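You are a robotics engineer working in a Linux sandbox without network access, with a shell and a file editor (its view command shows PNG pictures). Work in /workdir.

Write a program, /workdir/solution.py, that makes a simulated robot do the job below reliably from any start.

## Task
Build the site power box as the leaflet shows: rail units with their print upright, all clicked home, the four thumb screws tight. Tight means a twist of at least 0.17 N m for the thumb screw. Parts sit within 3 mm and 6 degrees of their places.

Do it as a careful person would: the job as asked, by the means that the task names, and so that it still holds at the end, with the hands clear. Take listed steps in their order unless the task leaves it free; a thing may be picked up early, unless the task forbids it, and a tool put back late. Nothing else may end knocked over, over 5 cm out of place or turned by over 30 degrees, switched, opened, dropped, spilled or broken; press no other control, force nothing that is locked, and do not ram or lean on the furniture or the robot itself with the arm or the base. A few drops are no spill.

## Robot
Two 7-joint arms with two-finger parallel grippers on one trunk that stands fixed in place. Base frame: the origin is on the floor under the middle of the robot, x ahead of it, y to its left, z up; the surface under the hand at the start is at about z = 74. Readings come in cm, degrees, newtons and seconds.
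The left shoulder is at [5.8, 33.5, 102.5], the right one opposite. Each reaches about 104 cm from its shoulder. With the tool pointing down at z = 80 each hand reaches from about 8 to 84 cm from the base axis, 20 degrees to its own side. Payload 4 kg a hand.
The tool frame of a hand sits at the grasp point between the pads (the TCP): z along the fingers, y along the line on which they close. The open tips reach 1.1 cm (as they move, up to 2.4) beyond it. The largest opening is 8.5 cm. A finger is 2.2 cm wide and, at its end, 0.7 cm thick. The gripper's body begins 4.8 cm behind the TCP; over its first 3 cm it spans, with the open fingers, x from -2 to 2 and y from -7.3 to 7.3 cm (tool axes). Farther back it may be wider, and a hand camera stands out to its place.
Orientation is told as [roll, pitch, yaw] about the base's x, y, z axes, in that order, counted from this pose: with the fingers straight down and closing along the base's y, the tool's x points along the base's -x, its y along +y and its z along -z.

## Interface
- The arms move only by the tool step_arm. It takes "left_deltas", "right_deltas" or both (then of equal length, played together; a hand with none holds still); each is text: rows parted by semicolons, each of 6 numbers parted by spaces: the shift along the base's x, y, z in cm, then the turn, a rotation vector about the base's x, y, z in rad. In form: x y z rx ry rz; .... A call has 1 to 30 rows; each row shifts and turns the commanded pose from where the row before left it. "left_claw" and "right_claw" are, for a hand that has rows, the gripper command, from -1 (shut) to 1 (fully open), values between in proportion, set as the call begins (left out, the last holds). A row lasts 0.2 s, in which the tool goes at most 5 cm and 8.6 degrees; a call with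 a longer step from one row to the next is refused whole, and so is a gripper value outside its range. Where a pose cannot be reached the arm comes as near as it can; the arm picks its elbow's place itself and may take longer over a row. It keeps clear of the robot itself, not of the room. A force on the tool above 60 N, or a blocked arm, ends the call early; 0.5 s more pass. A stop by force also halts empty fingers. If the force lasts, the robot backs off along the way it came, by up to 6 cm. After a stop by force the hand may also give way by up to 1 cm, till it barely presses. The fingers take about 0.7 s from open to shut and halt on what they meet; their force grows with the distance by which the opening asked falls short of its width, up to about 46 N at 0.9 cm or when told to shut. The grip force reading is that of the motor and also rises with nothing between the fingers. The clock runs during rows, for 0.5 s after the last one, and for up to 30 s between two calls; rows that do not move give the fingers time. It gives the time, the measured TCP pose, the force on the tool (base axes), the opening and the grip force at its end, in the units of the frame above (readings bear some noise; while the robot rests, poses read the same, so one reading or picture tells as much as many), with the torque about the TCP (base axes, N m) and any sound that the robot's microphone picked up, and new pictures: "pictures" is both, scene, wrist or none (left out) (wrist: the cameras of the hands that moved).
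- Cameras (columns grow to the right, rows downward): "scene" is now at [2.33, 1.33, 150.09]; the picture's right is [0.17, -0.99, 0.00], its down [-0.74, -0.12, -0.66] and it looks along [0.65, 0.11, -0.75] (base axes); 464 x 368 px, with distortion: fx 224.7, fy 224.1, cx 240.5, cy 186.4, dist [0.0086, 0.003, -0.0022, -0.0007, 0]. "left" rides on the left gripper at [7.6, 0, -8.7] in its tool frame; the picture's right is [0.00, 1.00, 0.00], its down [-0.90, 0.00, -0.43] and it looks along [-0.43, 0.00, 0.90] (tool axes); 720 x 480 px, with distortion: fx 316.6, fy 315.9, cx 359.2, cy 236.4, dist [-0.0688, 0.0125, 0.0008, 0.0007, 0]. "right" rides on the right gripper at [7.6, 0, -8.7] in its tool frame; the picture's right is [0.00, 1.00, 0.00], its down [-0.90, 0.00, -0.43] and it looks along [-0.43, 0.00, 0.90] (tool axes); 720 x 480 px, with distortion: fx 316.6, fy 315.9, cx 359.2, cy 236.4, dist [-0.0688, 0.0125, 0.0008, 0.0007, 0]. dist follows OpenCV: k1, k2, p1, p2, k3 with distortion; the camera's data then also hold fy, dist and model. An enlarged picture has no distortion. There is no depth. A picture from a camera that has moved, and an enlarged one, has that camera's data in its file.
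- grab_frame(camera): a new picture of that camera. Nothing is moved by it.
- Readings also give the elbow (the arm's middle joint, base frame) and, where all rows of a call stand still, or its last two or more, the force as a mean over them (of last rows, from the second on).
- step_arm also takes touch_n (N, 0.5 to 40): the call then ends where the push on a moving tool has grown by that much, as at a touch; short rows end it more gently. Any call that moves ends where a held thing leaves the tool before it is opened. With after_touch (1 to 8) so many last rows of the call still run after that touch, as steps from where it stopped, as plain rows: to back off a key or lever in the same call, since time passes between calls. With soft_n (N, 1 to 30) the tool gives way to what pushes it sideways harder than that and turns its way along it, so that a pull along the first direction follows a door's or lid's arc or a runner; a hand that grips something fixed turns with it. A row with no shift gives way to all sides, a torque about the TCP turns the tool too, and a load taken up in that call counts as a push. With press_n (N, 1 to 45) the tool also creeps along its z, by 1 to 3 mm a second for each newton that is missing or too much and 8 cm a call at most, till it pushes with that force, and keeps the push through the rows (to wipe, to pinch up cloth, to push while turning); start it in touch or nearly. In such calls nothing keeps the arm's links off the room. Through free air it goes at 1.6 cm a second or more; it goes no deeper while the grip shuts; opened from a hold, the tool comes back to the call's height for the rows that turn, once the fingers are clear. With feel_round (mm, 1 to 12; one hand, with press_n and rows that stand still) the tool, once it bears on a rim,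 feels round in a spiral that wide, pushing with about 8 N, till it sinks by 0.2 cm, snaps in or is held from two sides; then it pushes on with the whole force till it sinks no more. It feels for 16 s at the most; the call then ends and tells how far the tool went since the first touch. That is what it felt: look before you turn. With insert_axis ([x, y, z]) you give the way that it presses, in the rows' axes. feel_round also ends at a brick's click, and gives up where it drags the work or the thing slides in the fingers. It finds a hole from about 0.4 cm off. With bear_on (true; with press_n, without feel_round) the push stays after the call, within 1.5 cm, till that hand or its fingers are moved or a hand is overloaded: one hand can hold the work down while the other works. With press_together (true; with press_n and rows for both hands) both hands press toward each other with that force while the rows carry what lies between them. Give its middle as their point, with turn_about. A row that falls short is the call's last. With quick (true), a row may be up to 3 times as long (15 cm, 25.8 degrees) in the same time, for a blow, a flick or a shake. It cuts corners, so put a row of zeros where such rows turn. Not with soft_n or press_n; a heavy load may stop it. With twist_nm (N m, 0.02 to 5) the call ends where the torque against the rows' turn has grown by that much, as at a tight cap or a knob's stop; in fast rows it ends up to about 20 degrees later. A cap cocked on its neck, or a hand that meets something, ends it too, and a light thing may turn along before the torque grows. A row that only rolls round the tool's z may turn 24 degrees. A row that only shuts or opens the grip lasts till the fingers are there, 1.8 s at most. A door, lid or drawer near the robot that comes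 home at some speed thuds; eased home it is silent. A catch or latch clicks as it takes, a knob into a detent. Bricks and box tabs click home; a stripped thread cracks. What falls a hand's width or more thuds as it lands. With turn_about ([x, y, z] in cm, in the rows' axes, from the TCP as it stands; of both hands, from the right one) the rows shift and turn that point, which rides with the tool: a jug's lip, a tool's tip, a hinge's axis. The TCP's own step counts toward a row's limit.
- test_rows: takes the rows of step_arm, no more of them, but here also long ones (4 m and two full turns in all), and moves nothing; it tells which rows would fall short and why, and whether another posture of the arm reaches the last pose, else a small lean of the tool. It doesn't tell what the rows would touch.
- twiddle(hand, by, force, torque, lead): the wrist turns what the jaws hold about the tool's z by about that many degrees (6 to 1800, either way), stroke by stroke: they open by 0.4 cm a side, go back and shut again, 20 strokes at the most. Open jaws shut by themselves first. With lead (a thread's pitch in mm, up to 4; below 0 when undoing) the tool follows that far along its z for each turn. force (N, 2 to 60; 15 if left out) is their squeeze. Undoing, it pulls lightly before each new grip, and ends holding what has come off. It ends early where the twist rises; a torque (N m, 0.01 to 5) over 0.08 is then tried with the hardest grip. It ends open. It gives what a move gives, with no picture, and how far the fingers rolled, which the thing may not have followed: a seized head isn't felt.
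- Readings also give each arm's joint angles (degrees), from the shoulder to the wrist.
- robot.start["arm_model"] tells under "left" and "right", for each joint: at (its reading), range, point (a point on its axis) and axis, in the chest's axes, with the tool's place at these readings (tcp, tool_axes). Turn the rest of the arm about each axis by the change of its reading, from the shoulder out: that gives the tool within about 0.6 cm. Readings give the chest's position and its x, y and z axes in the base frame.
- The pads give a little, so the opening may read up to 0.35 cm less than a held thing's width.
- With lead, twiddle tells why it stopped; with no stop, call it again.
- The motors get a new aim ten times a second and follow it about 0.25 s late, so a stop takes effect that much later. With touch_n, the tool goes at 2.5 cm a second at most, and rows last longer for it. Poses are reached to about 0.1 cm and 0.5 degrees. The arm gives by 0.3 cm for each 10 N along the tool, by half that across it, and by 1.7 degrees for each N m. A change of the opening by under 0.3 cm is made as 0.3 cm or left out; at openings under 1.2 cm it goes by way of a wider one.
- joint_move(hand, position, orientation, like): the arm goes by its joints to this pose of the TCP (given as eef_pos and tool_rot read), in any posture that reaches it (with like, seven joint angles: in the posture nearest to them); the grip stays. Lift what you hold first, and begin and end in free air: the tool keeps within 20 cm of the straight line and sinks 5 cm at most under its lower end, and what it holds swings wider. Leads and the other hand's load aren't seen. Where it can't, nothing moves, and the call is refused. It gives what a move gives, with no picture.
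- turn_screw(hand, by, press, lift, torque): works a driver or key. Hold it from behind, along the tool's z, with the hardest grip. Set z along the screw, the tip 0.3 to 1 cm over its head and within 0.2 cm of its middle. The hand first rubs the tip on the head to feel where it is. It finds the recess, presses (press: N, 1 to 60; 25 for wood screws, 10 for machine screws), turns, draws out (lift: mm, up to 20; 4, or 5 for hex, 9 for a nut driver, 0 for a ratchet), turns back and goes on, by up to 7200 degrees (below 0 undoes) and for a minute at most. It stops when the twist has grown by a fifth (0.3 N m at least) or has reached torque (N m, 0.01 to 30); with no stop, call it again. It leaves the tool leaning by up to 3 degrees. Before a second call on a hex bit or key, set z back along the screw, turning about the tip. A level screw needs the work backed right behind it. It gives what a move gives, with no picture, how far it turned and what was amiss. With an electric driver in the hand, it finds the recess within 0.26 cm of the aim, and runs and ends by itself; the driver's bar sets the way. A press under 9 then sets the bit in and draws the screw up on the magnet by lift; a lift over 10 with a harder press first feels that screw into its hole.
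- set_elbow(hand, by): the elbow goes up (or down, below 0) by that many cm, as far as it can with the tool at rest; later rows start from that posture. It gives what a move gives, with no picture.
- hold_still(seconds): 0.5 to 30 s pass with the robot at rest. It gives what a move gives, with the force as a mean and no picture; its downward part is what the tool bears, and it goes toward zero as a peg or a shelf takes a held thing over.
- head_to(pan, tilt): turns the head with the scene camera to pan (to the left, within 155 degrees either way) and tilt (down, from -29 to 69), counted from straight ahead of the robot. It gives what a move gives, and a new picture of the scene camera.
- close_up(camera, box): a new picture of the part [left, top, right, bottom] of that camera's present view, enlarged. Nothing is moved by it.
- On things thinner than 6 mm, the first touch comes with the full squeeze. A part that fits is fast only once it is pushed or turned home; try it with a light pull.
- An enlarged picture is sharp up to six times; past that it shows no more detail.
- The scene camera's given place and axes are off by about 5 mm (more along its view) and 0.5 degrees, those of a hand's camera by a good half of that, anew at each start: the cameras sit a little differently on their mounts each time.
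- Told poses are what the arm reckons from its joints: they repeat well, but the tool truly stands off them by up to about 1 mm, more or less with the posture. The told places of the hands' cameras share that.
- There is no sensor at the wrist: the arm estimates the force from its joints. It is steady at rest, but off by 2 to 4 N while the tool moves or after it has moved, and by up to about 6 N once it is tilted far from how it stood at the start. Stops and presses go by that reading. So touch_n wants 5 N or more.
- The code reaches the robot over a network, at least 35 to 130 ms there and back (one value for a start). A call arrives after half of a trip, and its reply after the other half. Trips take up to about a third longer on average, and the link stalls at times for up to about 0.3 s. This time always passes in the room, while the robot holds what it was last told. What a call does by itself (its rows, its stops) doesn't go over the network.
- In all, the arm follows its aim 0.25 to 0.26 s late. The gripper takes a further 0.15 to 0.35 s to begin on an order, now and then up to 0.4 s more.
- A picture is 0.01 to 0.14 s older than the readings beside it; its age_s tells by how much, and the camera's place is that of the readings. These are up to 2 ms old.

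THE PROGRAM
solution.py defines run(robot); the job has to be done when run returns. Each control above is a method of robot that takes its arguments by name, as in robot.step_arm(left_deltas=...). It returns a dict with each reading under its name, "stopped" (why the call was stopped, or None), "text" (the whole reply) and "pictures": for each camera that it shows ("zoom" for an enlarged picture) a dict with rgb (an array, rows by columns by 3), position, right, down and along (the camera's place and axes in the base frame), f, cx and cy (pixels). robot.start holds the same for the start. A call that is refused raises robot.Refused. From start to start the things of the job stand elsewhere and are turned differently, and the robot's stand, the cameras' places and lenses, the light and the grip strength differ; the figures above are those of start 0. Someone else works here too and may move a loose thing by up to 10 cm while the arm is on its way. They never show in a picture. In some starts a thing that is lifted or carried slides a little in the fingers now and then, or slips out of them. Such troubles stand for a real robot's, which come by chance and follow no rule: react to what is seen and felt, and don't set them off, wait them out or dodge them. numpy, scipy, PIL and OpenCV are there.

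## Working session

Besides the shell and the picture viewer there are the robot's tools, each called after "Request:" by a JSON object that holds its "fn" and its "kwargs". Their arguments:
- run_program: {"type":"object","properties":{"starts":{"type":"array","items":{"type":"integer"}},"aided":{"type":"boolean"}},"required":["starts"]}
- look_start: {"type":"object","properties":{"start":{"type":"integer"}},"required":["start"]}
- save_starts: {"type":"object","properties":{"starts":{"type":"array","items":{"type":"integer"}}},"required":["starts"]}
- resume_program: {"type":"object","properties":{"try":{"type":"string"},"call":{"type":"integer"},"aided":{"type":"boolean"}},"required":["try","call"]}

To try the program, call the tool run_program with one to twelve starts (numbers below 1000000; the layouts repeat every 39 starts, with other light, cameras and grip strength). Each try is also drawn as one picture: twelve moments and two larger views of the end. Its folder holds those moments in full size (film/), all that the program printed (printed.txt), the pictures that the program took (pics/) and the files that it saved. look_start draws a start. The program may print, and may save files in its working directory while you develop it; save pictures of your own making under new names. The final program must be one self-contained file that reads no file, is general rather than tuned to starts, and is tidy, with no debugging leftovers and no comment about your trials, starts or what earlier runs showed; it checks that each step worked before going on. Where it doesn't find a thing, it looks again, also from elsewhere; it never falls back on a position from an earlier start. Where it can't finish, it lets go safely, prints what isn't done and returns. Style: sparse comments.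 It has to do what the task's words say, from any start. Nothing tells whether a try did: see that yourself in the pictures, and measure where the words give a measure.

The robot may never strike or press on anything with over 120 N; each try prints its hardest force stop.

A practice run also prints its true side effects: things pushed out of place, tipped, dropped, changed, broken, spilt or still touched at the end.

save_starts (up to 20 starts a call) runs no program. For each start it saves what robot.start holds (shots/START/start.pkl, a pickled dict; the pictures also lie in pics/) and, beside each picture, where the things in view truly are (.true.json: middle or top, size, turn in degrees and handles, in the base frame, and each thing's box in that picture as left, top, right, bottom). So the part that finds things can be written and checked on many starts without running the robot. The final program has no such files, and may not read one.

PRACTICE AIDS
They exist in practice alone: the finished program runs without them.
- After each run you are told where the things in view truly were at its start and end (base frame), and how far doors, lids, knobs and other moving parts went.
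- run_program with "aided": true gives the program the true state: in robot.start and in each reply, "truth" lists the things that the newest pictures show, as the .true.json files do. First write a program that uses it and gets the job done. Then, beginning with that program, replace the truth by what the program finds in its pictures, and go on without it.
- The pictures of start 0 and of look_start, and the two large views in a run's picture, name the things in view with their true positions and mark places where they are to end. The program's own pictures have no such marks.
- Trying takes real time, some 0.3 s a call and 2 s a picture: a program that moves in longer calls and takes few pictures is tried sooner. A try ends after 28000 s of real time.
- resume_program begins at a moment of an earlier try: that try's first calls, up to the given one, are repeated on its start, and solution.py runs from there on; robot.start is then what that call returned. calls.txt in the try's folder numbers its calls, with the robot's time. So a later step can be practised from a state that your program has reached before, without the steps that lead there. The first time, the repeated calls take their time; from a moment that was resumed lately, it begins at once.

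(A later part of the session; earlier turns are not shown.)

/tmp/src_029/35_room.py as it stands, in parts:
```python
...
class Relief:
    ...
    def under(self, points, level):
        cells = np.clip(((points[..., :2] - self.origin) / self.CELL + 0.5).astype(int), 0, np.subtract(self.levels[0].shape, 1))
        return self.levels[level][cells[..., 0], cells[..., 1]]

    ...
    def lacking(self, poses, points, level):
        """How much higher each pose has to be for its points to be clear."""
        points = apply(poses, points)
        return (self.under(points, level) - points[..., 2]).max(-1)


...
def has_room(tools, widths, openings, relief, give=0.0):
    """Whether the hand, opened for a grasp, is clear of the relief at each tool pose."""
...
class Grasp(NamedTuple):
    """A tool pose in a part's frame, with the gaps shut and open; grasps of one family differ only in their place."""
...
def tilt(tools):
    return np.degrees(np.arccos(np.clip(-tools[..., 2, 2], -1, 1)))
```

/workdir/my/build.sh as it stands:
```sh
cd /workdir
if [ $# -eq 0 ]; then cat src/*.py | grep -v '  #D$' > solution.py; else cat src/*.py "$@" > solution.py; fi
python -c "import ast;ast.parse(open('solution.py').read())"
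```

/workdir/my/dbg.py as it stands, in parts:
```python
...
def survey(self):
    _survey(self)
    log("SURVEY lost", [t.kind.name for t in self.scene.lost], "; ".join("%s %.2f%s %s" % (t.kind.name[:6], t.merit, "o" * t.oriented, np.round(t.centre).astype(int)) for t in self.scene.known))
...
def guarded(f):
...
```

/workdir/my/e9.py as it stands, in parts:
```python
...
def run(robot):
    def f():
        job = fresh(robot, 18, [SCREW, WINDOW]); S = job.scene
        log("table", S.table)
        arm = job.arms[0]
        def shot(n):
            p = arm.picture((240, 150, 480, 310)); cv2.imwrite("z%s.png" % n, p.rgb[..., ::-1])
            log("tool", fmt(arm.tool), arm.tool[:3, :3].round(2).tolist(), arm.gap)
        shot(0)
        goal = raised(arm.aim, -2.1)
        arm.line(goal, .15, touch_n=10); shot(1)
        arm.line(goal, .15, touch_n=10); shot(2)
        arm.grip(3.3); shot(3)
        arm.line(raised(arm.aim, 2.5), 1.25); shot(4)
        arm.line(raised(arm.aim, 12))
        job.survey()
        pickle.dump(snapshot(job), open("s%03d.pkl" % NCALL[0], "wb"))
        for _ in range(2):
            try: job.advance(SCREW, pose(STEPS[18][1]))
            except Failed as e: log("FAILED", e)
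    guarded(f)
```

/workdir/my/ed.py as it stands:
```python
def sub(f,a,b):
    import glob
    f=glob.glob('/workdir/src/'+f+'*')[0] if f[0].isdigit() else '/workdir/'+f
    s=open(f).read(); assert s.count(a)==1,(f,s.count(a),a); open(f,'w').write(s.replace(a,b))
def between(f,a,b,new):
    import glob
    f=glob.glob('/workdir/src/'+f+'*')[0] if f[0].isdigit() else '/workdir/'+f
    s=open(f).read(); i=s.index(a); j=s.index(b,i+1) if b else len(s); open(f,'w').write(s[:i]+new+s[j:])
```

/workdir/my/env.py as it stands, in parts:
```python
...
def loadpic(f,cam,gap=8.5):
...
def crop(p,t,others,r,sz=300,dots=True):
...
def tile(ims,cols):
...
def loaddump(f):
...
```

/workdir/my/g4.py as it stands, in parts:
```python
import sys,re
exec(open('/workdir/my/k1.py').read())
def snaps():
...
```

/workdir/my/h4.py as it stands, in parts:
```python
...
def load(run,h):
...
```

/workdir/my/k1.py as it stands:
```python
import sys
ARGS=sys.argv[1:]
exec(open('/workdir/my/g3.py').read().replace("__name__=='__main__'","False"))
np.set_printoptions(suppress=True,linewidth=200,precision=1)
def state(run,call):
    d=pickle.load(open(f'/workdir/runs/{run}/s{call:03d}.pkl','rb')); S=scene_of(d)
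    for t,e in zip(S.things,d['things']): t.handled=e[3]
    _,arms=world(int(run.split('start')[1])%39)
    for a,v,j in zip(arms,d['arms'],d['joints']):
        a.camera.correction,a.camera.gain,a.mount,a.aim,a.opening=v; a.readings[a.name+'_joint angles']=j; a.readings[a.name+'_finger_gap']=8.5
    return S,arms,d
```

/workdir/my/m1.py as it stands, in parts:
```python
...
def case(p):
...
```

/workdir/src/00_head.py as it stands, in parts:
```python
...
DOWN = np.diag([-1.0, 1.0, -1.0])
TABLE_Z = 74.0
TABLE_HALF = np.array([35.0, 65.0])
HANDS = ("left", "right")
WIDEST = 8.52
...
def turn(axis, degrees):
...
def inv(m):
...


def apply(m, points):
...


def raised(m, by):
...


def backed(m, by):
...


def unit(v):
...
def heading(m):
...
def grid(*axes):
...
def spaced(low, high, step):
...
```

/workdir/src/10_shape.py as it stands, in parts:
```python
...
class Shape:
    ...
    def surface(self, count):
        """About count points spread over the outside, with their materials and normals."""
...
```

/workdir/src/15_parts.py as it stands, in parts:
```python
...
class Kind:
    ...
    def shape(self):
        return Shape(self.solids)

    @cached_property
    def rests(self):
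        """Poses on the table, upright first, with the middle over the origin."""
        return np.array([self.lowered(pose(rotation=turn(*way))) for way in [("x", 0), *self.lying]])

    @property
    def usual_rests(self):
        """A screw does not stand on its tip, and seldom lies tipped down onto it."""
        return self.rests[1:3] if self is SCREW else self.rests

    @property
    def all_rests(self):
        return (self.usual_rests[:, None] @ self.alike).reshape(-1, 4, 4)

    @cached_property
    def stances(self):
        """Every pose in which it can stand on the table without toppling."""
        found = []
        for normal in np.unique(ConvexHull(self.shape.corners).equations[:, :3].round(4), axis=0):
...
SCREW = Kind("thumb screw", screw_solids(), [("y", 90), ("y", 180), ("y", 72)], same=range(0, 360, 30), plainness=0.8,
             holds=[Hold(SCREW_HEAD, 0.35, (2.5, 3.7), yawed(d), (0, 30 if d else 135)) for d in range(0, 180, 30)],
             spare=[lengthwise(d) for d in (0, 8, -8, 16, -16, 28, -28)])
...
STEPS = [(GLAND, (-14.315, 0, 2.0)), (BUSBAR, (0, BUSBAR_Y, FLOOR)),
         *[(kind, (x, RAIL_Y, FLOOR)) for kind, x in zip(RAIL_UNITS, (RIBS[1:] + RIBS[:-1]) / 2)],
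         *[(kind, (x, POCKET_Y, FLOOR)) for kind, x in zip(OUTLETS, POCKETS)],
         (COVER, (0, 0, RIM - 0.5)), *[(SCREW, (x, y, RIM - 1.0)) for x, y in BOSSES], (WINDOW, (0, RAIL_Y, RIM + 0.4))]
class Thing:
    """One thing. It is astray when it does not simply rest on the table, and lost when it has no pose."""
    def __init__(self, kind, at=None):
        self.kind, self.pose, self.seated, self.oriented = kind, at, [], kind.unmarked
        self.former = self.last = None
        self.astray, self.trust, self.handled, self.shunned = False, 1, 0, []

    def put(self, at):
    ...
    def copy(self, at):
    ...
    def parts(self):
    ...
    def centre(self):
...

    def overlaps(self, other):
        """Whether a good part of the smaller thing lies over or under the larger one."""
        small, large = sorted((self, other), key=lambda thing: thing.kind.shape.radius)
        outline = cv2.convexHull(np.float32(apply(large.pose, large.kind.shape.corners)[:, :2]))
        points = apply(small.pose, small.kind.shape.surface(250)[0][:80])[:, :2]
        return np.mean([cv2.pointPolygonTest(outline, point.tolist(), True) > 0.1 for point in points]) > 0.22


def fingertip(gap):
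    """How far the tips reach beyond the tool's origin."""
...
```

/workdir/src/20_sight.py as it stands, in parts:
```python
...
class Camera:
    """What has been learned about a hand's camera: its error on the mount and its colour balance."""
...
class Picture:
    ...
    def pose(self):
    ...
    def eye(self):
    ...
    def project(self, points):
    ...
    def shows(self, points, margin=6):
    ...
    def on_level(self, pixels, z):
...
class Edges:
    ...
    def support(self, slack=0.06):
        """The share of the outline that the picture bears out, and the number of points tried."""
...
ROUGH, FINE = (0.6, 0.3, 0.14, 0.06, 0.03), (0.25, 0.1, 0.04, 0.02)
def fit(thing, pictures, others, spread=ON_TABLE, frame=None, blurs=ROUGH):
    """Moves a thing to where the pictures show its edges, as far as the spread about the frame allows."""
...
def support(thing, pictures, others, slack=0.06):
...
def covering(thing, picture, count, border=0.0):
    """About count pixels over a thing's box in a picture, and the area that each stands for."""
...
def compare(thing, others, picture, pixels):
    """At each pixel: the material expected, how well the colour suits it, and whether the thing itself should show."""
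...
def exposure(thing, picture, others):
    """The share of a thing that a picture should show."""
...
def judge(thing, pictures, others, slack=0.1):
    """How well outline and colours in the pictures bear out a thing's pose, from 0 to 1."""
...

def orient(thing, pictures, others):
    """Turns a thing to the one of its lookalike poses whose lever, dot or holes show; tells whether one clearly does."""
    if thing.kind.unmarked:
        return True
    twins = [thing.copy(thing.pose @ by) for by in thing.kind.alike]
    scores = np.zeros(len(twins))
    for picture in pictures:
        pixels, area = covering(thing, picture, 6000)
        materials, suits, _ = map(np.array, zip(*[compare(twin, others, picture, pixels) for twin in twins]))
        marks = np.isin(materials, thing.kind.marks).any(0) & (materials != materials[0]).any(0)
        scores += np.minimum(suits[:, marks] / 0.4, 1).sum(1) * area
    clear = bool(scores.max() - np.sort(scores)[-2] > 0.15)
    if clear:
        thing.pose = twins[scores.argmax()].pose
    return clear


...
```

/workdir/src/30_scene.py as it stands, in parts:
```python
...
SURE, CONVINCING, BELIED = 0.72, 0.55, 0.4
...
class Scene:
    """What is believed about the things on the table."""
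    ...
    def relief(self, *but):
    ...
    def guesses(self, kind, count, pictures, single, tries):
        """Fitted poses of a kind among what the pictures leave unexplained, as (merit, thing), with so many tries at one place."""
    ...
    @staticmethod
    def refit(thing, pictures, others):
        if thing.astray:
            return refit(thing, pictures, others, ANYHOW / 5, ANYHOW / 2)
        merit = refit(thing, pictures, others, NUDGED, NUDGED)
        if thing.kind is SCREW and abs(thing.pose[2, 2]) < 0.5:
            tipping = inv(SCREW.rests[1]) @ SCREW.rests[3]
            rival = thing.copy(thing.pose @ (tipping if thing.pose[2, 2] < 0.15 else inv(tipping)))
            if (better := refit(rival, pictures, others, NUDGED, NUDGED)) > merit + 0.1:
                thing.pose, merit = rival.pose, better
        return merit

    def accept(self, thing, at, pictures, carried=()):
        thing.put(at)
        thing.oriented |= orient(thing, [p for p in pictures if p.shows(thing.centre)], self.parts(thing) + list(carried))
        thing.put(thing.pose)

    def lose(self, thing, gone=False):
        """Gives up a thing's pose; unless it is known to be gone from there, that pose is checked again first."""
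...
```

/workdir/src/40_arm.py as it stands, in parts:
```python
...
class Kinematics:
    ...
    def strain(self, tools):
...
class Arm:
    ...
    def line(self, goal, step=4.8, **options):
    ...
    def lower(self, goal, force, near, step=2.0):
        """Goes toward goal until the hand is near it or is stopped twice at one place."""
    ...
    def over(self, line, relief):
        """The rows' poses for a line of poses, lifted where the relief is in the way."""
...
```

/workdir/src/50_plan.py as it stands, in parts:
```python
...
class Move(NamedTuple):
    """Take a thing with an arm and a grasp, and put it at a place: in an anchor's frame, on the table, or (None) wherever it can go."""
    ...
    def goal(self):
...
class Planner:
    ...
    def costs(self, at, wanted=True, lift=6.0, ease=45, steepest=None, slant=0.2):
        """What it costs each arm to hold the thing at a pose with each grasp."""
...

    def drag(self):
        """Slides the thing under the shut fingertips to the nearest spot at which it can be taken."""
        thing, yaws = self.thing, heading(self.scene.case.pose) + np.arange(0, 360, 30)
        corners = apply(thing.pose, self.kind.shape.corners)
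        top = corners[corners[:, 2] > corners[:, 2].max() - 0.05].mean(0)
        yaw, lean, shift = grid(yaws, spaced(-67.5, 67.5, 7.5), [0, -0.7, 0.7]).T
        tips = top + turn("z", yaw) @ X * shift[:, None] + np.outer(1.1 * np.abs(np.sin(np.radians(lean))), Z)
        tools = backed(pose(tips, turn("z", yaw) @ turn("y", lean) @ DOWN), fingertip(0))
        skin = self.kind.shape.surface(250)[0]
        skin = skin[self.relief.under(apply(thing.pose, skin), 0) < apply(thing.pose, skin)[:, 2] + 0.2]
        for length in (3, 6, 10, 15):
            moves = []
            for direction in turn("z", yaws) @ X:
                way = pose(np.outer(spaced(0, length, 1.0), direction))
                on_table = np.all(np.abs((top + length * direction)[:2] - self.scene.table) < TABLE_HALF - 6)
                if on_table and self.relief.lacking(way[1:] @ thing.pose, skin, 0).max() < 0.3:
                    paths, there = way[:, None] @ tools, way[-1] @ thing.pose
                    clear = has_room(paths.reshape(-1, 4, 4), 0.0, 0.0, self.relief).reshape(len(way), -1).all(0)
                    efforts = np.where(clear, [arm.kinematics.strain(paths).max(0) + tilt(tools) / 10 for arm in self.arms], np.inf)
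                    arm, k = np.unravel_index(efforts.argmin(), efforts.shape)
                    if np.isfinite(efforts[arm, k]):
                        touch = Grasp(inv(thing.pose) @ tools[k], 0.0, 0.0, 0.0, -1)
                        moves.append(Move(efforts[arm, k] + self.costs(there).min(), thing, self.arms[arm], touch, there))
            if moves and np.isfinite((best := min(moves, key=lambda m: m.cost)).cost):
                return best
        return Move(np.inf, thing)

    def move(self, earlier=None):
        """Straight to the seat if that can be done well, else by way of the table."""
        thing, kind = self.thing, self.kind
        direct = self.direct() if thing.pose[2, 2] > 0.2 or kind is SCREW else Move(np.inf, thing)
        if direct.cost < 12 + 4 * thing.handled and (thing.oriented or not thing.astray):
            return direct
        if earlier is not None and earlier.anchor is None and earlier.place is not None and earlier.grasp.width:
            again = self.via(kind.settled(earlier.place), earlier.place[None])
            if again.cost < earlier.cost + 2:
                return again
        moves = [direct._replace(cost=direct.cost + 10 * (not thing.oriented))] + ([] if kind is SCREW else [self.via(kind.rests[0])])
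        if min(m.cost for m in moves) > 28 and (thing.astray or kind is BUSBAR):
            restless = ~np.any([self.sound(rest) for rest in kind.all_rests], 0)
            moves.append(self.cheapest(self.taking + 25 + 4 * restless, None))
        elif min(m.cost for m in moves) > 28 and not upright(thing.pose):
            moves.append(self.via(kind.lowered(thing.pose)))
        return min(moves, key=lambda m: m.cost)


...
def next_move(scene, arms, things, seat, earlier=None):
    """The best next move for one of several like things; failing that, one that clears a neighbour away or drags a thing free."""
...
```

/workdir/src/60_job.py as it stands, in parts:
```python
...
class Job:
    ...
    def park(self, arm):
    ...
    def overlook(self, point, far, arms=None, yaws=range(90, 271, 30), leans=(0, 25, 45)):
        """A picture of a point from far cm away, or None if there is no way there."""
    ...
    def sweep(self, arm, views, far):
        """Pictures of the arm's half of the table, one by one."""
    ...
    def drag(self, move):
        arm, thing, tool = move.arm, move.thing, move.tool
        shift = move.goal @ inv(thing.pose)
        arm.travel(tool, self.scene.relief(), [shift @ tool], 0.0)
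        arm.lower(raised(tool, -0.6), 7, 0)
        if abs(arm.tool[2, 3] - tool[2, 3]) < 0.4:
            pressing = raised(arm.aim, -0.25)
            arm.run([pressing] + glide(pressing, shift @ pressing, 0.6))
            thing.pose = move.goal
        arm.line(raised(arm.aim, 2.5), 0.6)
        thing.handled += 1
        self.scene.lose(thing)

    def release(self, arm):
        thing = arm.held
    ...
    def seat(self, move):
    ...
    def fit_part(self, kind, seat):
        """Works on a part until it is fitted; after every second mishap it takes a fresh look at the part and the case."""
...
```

```bash
cd /workdir && cat > my/u1.py <<'E'
exec(open('/workdir/my/env.py').read())
np.set_printoptions(suppress=True,linewidth=200,precision=2)
R='/workdir/runs/037_start394/'
p0,S,d=loaddump(R+'p039.pkl'); cam=p0.camera
cams={h:Camera() for h in HANDS}
for h,a in zip(HANDS,d['snap']['arms']): cams[h].correction,cams[h].gain=a[:2]
pics=[]
for n in (15,25,26,35,37,39,45):
    if os.path.exists(R+'p%03d.pkl'%n):
        p,_,dd=loaddump(R+'p%03d.pkl'%n); p.camera=cams[dd['arm']]; pics.append((n,p,(53.8,20.6)))
for n in (920,922,924,933,935,944,989):
    p=loadpic('/workdir/runs/036_start394/pics/%d_zoom'%n,cams['left']); p.shadow=1.0 if p.focal<450 else .25; pics.append((n,p,None))
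screw=next(t for t in S.things if t.kind is SCREW); S.things.remove(screw); known=S.parts()
if __name__=='__main__':
  ims=[]
  g=Thing(SCREW,pose((76.5,28,0))@SCREW.rests[2]); fit(g,[p for n,p,w in pics if w is None],known,blurs=(1,*ROUGH)); print(g.centre)
  for n,p,w in pics:
    t=Thing(SCREW,pose((*(w or g.centre[:2]),0))@SCREW.rests[2])
    if not p.shows(t.centre): continue
    fit(t,[p],known); m=judge(t,[p],known); ims.append(crop(p,t,known,45))
    gs=sorted(S.guesses(SCREW,1,[p],False,2),key=lambda g:-g[0])[:4]
    print(n,'onhead %.2f'%m,t.centre,'exp %.2f'%exposure(t,p,known),'sup %.2f'%support(t,[p],known,.1)[0],'|',' '.join('%.2f z%.0f %s'%(m,g.pose[2,2],g.centre[:2].round(1)) for m,g in gs))
  tile(ims,5)
E
python my/u1.py
```

```text
[76.83 27.38 75.9 ]
15 onhead 0.87 [53.61 20.48 75.9 ] exp 0.89 sup 0.87 | 0.68 z-0 [52.5 20.6] 0.66 z-1 [53.6 20.5]
26 onhead 0.91 [53.63 20.39 75.9 ] exp 0.90 sup 0.91 | 0.65 z-1 [53.6 20.4] 0.48 z-0 [52.6 20.8]
35 onhead 0.45 [53.79 20.58 75.9 ] exp 1.00 sup 0.45 | 0.52 z0 [53.1 19.6] 0.31 z-1 [53.8 20.6]
37 onhead 0.66 [53.75 20.39 75.9 ] exp 1.00 sup 0.66 | 0.60 z0 [53.2 19.5] 0.43 z-1 [53.7 20.4]
39 onhead 0.99 [53.69 20.52 75.9 ] exp 0.93 sup 0.99 | 0.84 z-0 [55.  20.3] 0.75 z-0 [39.2  7.1] 0.67 z-1 [53.7 20.5] 0.65 z-1 [38.6  8. ]
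45 onhead 0.55 [53.46 20.3  75.9 ] exp 0.93 sup 0.55 | 0.53 z0 [52.4 20. ] 0.44 z-1 [53.3 20.3]
920 onhead 0.86 [76.87 27.48 75.9 ] exp 1.00 sup 0.86 | 0.73 z0 [76.  28.1] 0.61 z-1 [76.9 27.5] 0.55 z0 [57.6 28.7]
922 onhead 0.90 [76.81 27.24 75.9 ] exp 0.97 sup 0.91 | 0.67 z-0 [75.8 26.7] 0.63 z-1 [76.8 27.2]
924 onhead 0.69 [76.8  27.46 75.9 ] exp 1.00 sup 0.69 | 0.64 z0 [87.8 19. ] 0.60 z-0 [87.8 19. ] 0.53 z0 [75.6 28.1] 0.51 z-1 [76.8 27.5]
933 onhead 0.83 [76.87 27.35 75.9 ] exp 0.82 sup 0.88 | 0.69 z-0 [75.8 27.8] 0.58 z-1 [76.9 27.3]
935 onhead 0.60 [76.76 27.53 75.9 ] exp 1.00 sup 0.60 | 0.59 z0 [76.2 27.4] 0.41 z-1 [76.8 27.5]
944 onhead 0.70 [76.79 27.52 75.9 ] exp 1.00 sup 0.70 | 0.64 z0 [75.6 28. ] 0.50 z-0 [88.2 30.4] 0.39 z-1 [76.8 27.4] 0.39 z0 [88.5 30.8]
989 onhead 0.91 [76.88 27.37 75.9 ] exp 0.78 sup 0.94 | 0.68 z-0 [75.8 27.7] 0.62 z-1 [76.9 27.4]
```

View /workdir/my/m.png

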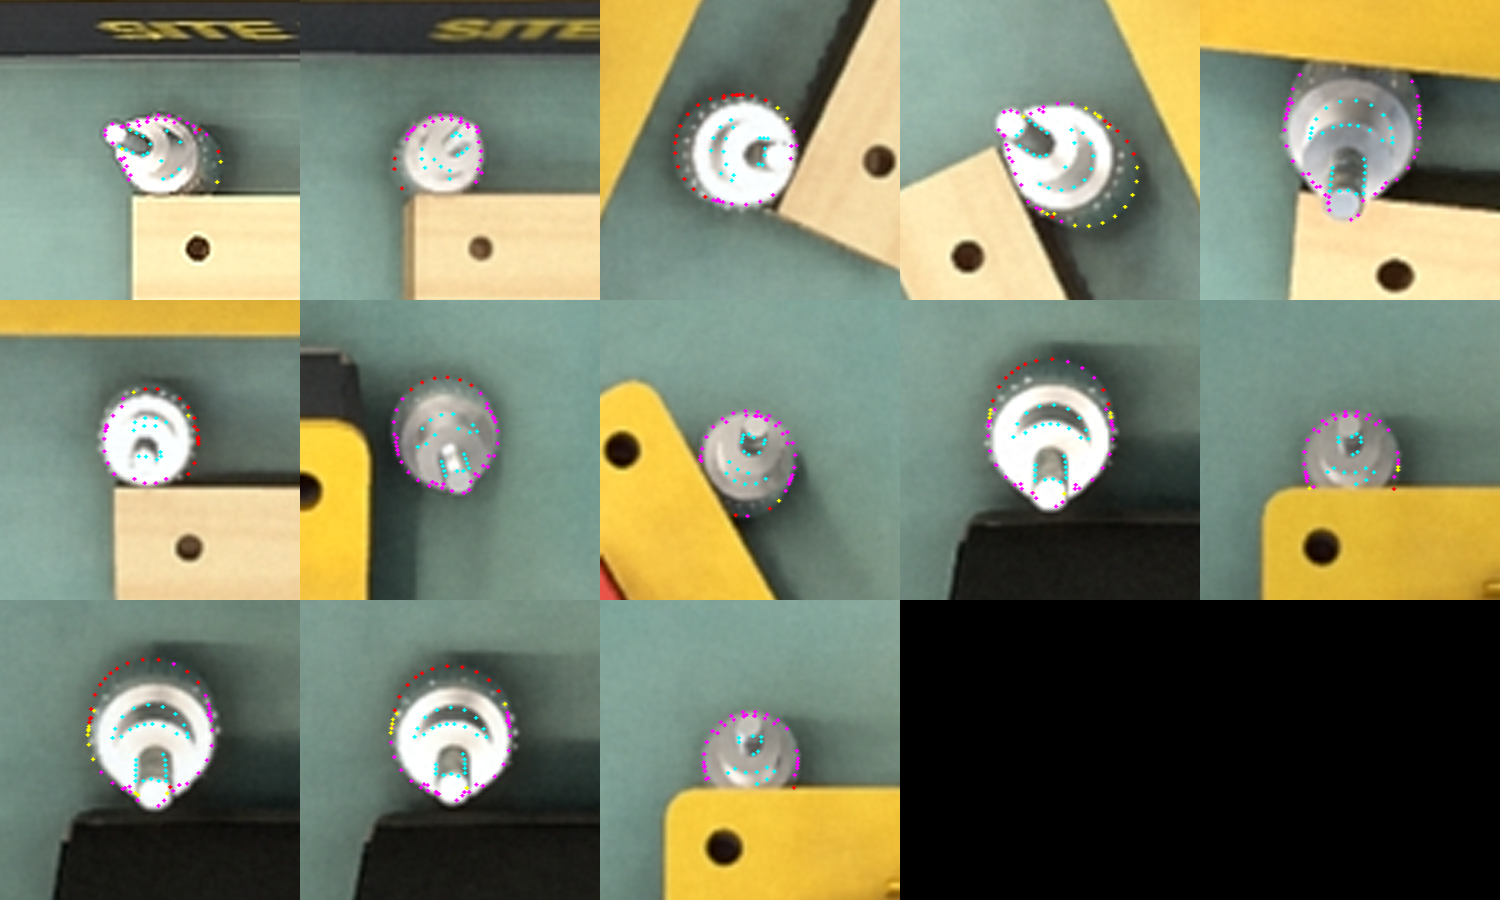

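```bash
cd /workdir && cat > my/u2.py <<'E'
import sys
exec(open('/workdir/my/env.py').read())
def explained(t,p,others,px): return np.minimum(compare(t,others,p,px)[1],0.4).mean()/.4
def upend(t,p):
    head=apply(t.pose,(0,0,3.1)); at=p.on_level(p.project(head)[None],TABLE_Z+1.4)[0]
    return t.copy(pose(at*(1,1,0))@SCREW.rests[2])
def both(t,p,others):
    a=t.copy(t.pose); ma=Scene.refit(a,[p],others)
    b=upend(a,p); fit(b,[p],others); mb=judge(b,[p],others)
    px=covering(a,p,1500,.2)[0]
    return ma,mb,explained(a,p,others,px),explained(b,p,others,px),a,b
if __name__=='__main__':
  out=[]
  for run in sys.argv[2:]:
    for r in sorted(glob.glob(f'/workdir/runs/{run}_start*')):
        for f in sorted(glob.glob(r+'/p*.pkl')):
            d=pickle.load(open(f,'rb'))
            if d['held'] is not None or len(d['snap']['seated'])<14: continue
            p,S,d=loaddump(f)
            for t in S.known:
                if t.kind is SCREW and abs(t.pose[2,2])<.5 and not t.astray and np.linalg.norm(t.centre-d['tool'][:3,3])<(16 if d['shadow']==1 else 45) and exposure(t,p,S.parts(t))>.5:
                    v=both(t,p,S.parts(t))[:4]; out.append((f,t.centre,d['shadow'],*v))
  pickle.dump(out,open(sys.argv[1],'wb'))
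E
(python my/u2.py /tmp/a.pkl 029 031 035 & python my/u2.py /tmp/b.pkl 033 034 ; wait); cat > my/u3.py <<'E'
exec(open('/workdir/my/u1.py').read().replace("__name__=='__main__'","False"))
exec(open('/workdir/my/u2.py').read().split('env.py\').read())')[1].replace("__name__=='__main__'","False"))
o=pickle.load(open('/tmp/a.pkl','rb'))+pickle.load(open('/tmp/b.pkl','rb')); v=np.array([x[2:] for x in o]); print(len(v))
dm,de=v[:,2]-v[:,1],v[:,4]-v[:,3]
print('lying: merit',np.percentile(v[:,1],[1,5,25,50]),'dm',np.percentile(dm,[50,75,90,95,99,100]),'de',np.percentile(de,[50,75,90,95,99,100]),'dm+3de',np.percentile(dm+3*de,[50,75,90,95,99,100]))
for k in np.argsort(-dm-3*de)[:14]: print(o[k][0][14:],o[k][1],v[k])
for n,p,w in pics:
    c=np.array([*(w or (76.83,27.38)),75.9])
    if not p.shows(c): continue
    gs=[g for g in sorted(S.guesses(SCREW,1,[p],False,2),key=lambda g:-g[0]) if g[1].pose[2,2]>-.5 and np.linalg.norm(g[1].centre-c)<3]
    ma,mb,ea,eb,a,b=both(gs[0][1],p,known); print(n,'%.2f %.2f dm %.2f de %.3f sum %.2f'%(ma,mb,mb-ma,eb-ea,mb-ma+3*(eb-ea)),b.centre)
E
python my/u3.py
```

```text
358
lying: merit [0.65 0.72 0.81 0.86] dm [-0.17 -0.12 -0.07 -0.03  0.02  0.06] de [-0.05 -0.04 -0.03 -0.03 -0.01  0.01] dm+3de [-0.33 -0.26 -0.2  -0.17 -0.08 -0.02]
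034_start375/p649.pkl [ 56.26 -14.9   75.1 ] [0.25 0.59 0.59 0.93 0.92]
033_start343/p712.pkl [ 67.72 -12.61  74.85] [1.   0.96 0.93 0.99 0.99]
035_start359/p772.pkl [36.56 28.84 75.1 ] [1.   0.77 0.75 0.93 0.92]
029_start199/p574.pkl [52.25 34.41 75.1 ] [1.   0.82 0.77 0.51 0.5 ]
029_start215/p578.pkl [46.66  7.32 75.1 ] [0.25 0.85 0.86 0.99 0.95]
029_start212/p385.pkl [ 56.11 -36.32  75.1 ] [0.25 0.85 0.88 0.98 0.94]
033_start333/p759.pkl [ 59.33 -27.87  75.1 ] [1.   0.78 0.77 0.98 0.95]
033_start338/p451.pkl [30.96 22.43 75.1 ] [1.   0.65 0.71 0.72 0.66]
029_start215/p589.pkl [46.59  7.38 75.1 ] [0.25 0.79 0.82 0.96 0.9 ]
035_start361/p392.pkl [42.3  11.45 75.1 ] [1.   0.75 0.71 0.95 0.92]
033_start343/p691.pkl [75.09 -9.31 75.1 ] [1.   0.8  0.64 0.95 0.96]
029_start228/p476.pkl [43.44 -6.8  75.1 ] [0.25 0.71 0.72 0.99 0.93]
034_start329/p379.pkl [ 55.92 -36.46  75.1 ] [1.   0.81 0.69 0.92 0.91]
029_start215/p582.pkl [46.67  7.38 75.1 ] [0.25 0.69 0.7  0.97 0.92]
15 0.70 0.87 dm 0.17 de 0.032 sum 0.27 [53.61 20.48 75.9 ]
26 0.50 0.91 dm 0.40 de 0.025 sum 0.48 [53.63 20.39 75.9 ]
35 0.55 0.49 dm -0.06 de 0.028 sum 0.02 [53.79 20.58 75.9 ]
37 0.60 0.65 dm 0.05 de 0.018 sum 0.11 [53.75 20.39 75.9 ]
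39 0.83 0.95 dm 0.13 de 0.018 sum 0.18 [53.7  20.51 75.9 ]
45 0.65 0.55 dm -0.10 de -0.007 sum -0.12 [53.46 20.3  75.9 ]
920 0.74 0.86 dm 0.12 de 0.004 sum 0.14 [76.87 27.48 75.9 ]
922 0.66 0.91 dm 0.25 de 0.010 sum 0.28 [76.8  27.24 75.9 ]
924 0.64 0.69 dm 0.05 de 0.001 sum 0.06 [76.79 27.42 75.9 ]
933 0.66 0.83 dm 0.17 de 0.004 sum 0.18 [76.87 27.35 75.9 ]
935 0.74 0.62 dm -0.12 de 0.004 sum -0.11 [76.75 27.54 75.9 ]
944 0.64 0.66 dm 0.02 de 0.020 sum 0.08 [76.78 27.55 75.9 ]
989 0.68 0.91 dm 0.23 de 0.003 sum 0.24 [76.88 27.37 75.9 ]
```

```bash
cd /workdir && cat > /tmp/e.py <<'E'
from ed import *
sub('15','''        self.astray, self.trust, self.handled, self.shunned = False, 1, 0, []
''','''        self.astray, self.trust, self.handled, self.toppled, self.shunned = False, 1, 0, 0, []
''')
sub('15','''    def overlaps(self, other):''','''    @property
    def upended(self):
        """Whether it is a screw that stands on its head on the table."""
        return self.kind is SCREW and not self.astray and bool(self.pose[2, 2] < -0.9)

    def overlaps(self, other):''')
between('20','def refit(thing','def orient(','''def explained(thing, pictures, others, like):
    """How well a thing and the others account for the colours around a like thing."""
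    return sum(np.minimum(compare(thing, others, p, covering(like, p, 1500, 0.2)[0])[1], 0.4).mean() for p in pictures) / 0.4


def refit(thing, pictures, others, near, far, frame=None, changes=(np.eye(4),)):
    """Fits within the near spread; if that is doubtful and a wider fit from a changed pose is clearly better, takes that."""
    start, frame = thing.pose, pose(thing.centre) if frame is None else frame
    fit(thing, pictures, others, near, frame, FINE)
    merit, first = judge(thing, pictures, others), thing.copy(thing.pose)
    if merit < 0.82:
        best = merit + 3 * explained(first, pictures, others, first) + 0.15
        for change in changes:
            trial = thing.copy(frame @ change @ inv(frame) @ start)
            fit(trial, pictures, others, far, frame)
            found = judge(trial, pictures, others)
            if found > max(merit, 0.5) and (score := found + 3 * explained(trial, pictures, others, first)) > best:
                thing.pose, best, merit = trial.pose, score, found
    return merit


''')
sub('30','''    def refit(thing, pictures, others):
        if thing.astray:''','''    def refit(thing, pictures, others):
        """Fits a thing near its pose; a screw that seems to lie level may also be tipped down, or stand on its head."""
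        if thing.astray:''')
sub('30','''                thing.pose, merit = rival.pose, better
        return merit
''','''                thing.pose, merit = rival.pose, better
            rival.pose = pose(apply(thing.pose, 3.1 * Z) * (1, 1, 0)) @ SCREW.rests[2]
            fit(rival, pictures, others)
            gain = 3 * (explained(rival, pictures, others, thing) - explained(thing, pictures, others, thing)) - 0.1 * thing.toppled
            if (better := judge(rival, pictures, others)) > max(merit - gain, BELIED):
                thing.pose, merit = rival.pose, better
        return merit
''')
between('50','    def drag(self):','    def move(self','''    def sweep(self, point, way):
        """The easiest move of the shut fingertips from a point along a way."""
        yaw, lean, shift = grid(heading(self.scene.case.pose) + np.arange(0, 360, 30), spaced(-67.5, 67.5, 7.5), [0, -0.7, 0.7]).T
        tips = point + turn("z", yaw) @ X * shift[:, None] + np.outer(1.1 * np.abs(np.sin(np.radians(lean))), Z)
        tools = backed(pose(tips, turn("z", yaw) @ turn("y", lean) @ DOWN), fingertip(0))
        paths = way[:, None] @ tools
        clear = has_room(paths.reshape(-1, 4, 4), 0.0, 0.0, self.relief).reshape(len(way), -1).all(0)
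        efforts = np.where(clear, [arm.kinematics.strain(paths).max(0) + tilt(tools) / 10 for arm in self.arms], np.inf)
        arm, k = np.unravel_index(efforts.argmin(), efforts.shape)
        touch = Grasp(inv(self.thing.pose) @ tools[k], 0.0, 0.0, 0.0, -1)
        return Move(efforts[arm, k], self.thing, self.arms[arm], touch, way[-1] @ self.thing.pose)

    def drag(self):
        """Slides the thing under the shut fingertips to the nearest spot at which it can be taken; an upended screw is pushed over."""
        thing, best = self.thing, Move(np.inf, self.thing)
        corners, skin = apply(thing.pose, self.kind.shape.corners), self.kind.shape.surface(250)[0]
        top = corners[corners[:, 2] > corners[:, 2].max() - 0.05].mean(0)
        skin = skin[self.relief.under(apply(thing.pose, skin), 0) < apply(thing.pose, skin)[:, 2] + 0.2]
        for length in (6,) if thing.upended else (3, 6, 10, 15):
            for yaw in heading(self.scene.case.pose) + np.arange(0, 360, 30):
                direction = turn("z", yaw) @ X
                way = pose(np.outer(spaced(0, length, 1.0), direction))
                on_table = np.all(np.abs((top + length * direction)[:2] - self.scene.table) < TABLE_HALF - 6)
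                if on_table and self.relief.lacking(way[1:] @ thing.pose, skin, 0).max() < 0.3:
                    if thing.upended:
                        lying = pose((top + 2.9 * direction) * (1, 1, 0), turn("z", yaw + 180)) @ SCREW.rests[1]
                        move, onward = self.sweep(top - 2.5 * direction - 0.8 * Z, way), min(self.costs(lying).min(), 30)
                    else:
                        move, onward = self.sweep(top, way), self.costs(way[-1] @ thing.pose).min()
                    best = min(best, move._replace(cost=move.cost + onward), key=lambda m: m.cost)
            if np.isfinite(best.cost):
                break
        return best

''')
sub('50','''        thing, kind = self.thing, self.kind
        direct =''','''        thing, kind = self.thing, self.kind
        if thing.upended:
            return self.drag()
        direct =''')
sub('60','''        arm.lower(raised(tool, -0.6), 7, 0)
''','''        arm.lower(tool if thing.upended else raised(tool, -0.6), 7, 0)
''')
sub('60','''        thing.handled += 1
        self.scene.lose(thing)
''','''        thing.handled += 1
        thing.toppled += thing.upended
        self.scene.lose(thing, gone=thing.upended)
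''')
E
PYTHONPATH=/workdir/my python /tmp/e.py && cat > my/u4.py <<'E'
exec(open('/workdir/my/u1.py').read().replace("__name__=='__main__'","False"))
for n,p,w in pics:
    c=np.array([*(w or (76.83,27.38)),75.9])
    if not p.shows(c): continue
    gs=[g for g in sorted(S.guesses(SCREW,1,[p],False,2),key=lambda g:-g[0]) if g[1].pose[2,2]>-.5 and np.linalg.norm(g[1].centre-c)<3]
    t=gs[0][1]; m=Scene.refit(t,[p],known); print(n,'%.2f'%m,t.upended,t.centre)
import sys; sys.argv=sys.argv[:1]
exec(open('/workdir/my/k1.py').read())
S,arms,d=state('037_start394',37); t=next(t for t in S.known if t.kind is SCREW); seat=raised(pose(STEPS[18][1]),.6)
for w in ((53.7,20.5),(76.8,27.4),(76.0,15),(54.8,12),(65,31),(65,-1.2),(85,10),(40,0)):
    t.pose=pose((*w,0))@SCREW.rests[2]; t0=time.time()
    try: m=next_move(S,arms,[t],seat); print(w,'%.1f'%m.cost,m.arm.name,'tilt',tilt(m.tool),backed(m.tool,-fingertip(0))[:3,3],m.goal[:3,3]-t.pose[:3,3],'%.0fs'%(time.time()-t0))
    except Failed as e: print(w,e)
E
python my/u4.py
```

```text
15 0.87 True [53.61 20.48 75.9 ]
26 0.91 True [53.63 20.39 75.9 ]
35 0.49 True [53.79 20.58 75.9 ]
37 0.66 True [53.75 20.39 75.9 ]
39 0.98 True [53.69 20.51 75.9 ]
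45 0.65 False [52.67 19.69 74.85]
920 0.86 True [76.87 27.48 75.9 ]
922 0.91 True [76.8  27.24 75.9 ]
924 0.70 True [76.79 27.42 75.9 ]
933 0.80 True [76.87 27.34 75.9 ]
935 0.74 False [76.19 27.43 74.85]
944 0.67 True [76.78 27.54 75.9 ]
989 0.91 True [76.88 27.37 75.9 ]
(53.7, 20.5) 30.0 left tilt 0.0 [53.7 23.  77. ] [ 0. -6.  0.] 1s
(76.8, 27.4) 30.8 left tilt 7.500000000000012 [76.8 29.9 77.1] [ 0. -6.  0.] 2s
(76.0, 15) 31.3 left tilt 7.500000000000012 [76.7 12.5 77.1] [-0.  6.  0.] 1s
(54.8, 12) 30.0 left tilt 0.0 [54.2 14.1 77. ] [ 0. -6.  0.] 0s
(65, 31) 34.5 left tilt 45.0 [67.5 31.7 77.8] [-6. -0.  0.] 1s
(65, -1.2) 30.2 right tilt 0.0 [67.5 -1.9 77. ] [-6. -0.  0.] 1s
(85, 10) 3.5 left tilt 29.999999999999993 [86.8 10.  77.5] [-6. -0.  0.] 2s
(40, 0) 0.1 left tilt 0.0 [37.5 -0.  77. ] [6. 0. 0.] 0s
```

```bash
cd /workdir && python - <<'E'
s=open('my/e9.py').read()
i=s.index('        def shot(n)'); j=s.index('    guarded(f)')
s=s[:i]+'''        arm.line(raised(arm.aim, 14), opening=WIDEST)
        job.survey()
        for kind, place in STEPS[18:]: job.fit_part(kind, pose(place))
        p = job.overlook(S.case.centre, 30); cv2.imwrite('end_raw.jpg', p.rgb[..., ::-1])
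        for arm in job.arms: job.park(arm)
'''+s[j:]
open('my/e9.py','w').write(s)
E
bash my/build.sh my/dbg.py my/e9.py; cat > my/u5.py <<'E'
import sys; sys.argv=sys.argv[:1]
exec(open('/workdir/my/k1.py').read())
def chain(S,arms,t,seat):
    o=''
    for _ in range(7):
        try: m=next_move(S,arms,[t],seat)
        except Failed as e: return o+'FAIL'
        if m.thing.upended:
            d=unit(m.goal[:3,3]-t.pose[:3,3]); t.pose=pose((t.centre+2.9*d)*(1,1,0),turn('z',np.degrees(np.arctan2(d[1],d[0]))+180))@SCREW.rests[1]; o+='topple%s '%d[:2]
        elif m.anchor is not None: return o+'seat(%.0f)'%m.cost
        else: o+='%s%s(%.0f) '%('via' if m.grasp.width else 'drag',m.goal[:2,3],m.cost); m.thing.pose=m.goal
        m.thing.handled+=1
    return o+'LOOP'
if __name__=='__main__':
  S,arms,d=state('037_start394',37); t=next(t for t in S.known if t.kind is SCREW); seat=raised(pose(STEPS[18][1]),.6)
  for w in ((53.7,20.5),(76.8,27.4),(76.0,15),(54.8,12),(65,31),(65,-1.2),(85,10),(76,2),(76,30.5)):
    t.pose=pose((*w,0))@SCREW.rests[2]; t.handled=1; t0=time.time(); print(w,chain(S,arms,t,seat),'%.0fs'%(time.time()-t0),flush=True)
E
python my/u5.py
```

```text
(53.7, 20.5) topple[ 0. -1.] via[60.5 35.9](8) seat(5) 9s
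(76.8, 27.4) topple[ 0. -1.] drag[76.8 28.6](6) via[75.5 32.7](9) seat(5) 11s
(76.0, 15) topple[-0.  1.] FAIL 21s
(54.8, 12) topple[ 0. -1.] via[62.1 -3.2](7) seat(5) 4s
(65, 31) topple[-1. -0.] via[61.5 36.2](9) seat(5) 5s
(65, -1.2) topple[-1. -0.] via[62.4 -7.7](8) seat(5) 5s
(85, 10) topple[-1. -0.] via[67.5 35.9](9) seat(5) 3s
(76, 2) FAIL 13s
(76, 30.5) topple[-0.5  0.9] via[71.  35.9](8) seat(5) 3s
```

Request:
{"fn": "resume_program", "kwargs": {"try": "036_start394", "call": 849, "aided": false}}

```text
start 394: the program ran to its end; ended at 2518 s after 200 calls; force stops 0; side effects: none; picture: runs/038_start394/film.png
truly, at the start (base frame, cm): power box case middle [65.0, 15.0, 76.7], turned -90.0 degrees; copper busbar middle [45.0, 15.0, 75.4], turned -90.0 degrees; cable gland middle [82.0, 12.8, 75.7], turned -11.0 degrees; power box cover middle [67.1, 54.4, 76.2], turned -101.0 degrees; main switch middle [70.5, -9.8, 75.8], turned 29.0 degrees; earth leakage trip middle [84.8, -14.4, 75.8], turned 2.0 degrees; surge arrester middle [71.8, -22.1, 74.9], turned 102.0 degrees; supply lamp middle [69.7, -32.0, 74.9], turned 19.0 degrees; circuit breaker middle [42.6, -10.5, 74.9], turned 2.0 degrees; circuit breaker middle [79.6, -2.0, 74.9], turned 172.0 degrees; circuit breaker middle [47.1, -0.1, 74.9], turned 73.0 degrees; neutral block middle [49.0, -15.3, 74.9], turned 168.0 degrees; earth block middle [56.6, -25.5, 74.9], turned 73.0 degrees; yellow site outlet middle [59.1, -13.7, 76.6], turned -125.0 degrees; blue site outlet middle [44.5, -36.9, 76.6], turned 89.0 degrees; blue site outlet middle [46.9, -26.6, 76.6], turned -21.0 degrees
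truly, at the end (base frame, cm): power box case middle [65.4, 14.8, 76.7], turned -90.0 degrees; cable gland middle [65.5, 29.0, 77.7], turned -90.0 degrees; power box cover middle [65.5, 14.7, 81.0], turned -90.0 degrees; main switch middle [69.7, 24.5, 78.0], turned -91.0 degrees; earth leakage trip middle [69.7, 20.5, 78.0], turned -90.0 degrees; surge arrester middle [69.7, 17.4, 77.6], turned -90.0 degrees; supply lamp middle [69.6, 15.2, 77.6], turned -90.0 degrees; circuit breaker middle [69.6, 8.6, 78.0], turned -90.0 degrees; circuit breaker middle [69.6, 13.0, 78.0], turned -90.0 degrees; circuit breaker middle [69.6, 10.8, 78.0], turned -90.0 degrees; neutral block middle [69.6, 6.4, 77.6], turned -90.0 degrees; earth block middle [69.6, 4.2, 77.6], turned -90.0 degrees; yellow site outlet middle [60.1, 22.4, 78.5], turned -90.0 degrees; blue site outlet middle [60.0, 14.8, 78.5], turned -90.0 degrees; blue site outlet middle [60.0, 7.2, 78.5], turned -90.0 degrees; breaker window middle [69.7, 14.7, 81.0], turned -90.0 degrees
calls 197 cpu 201 real 663
```

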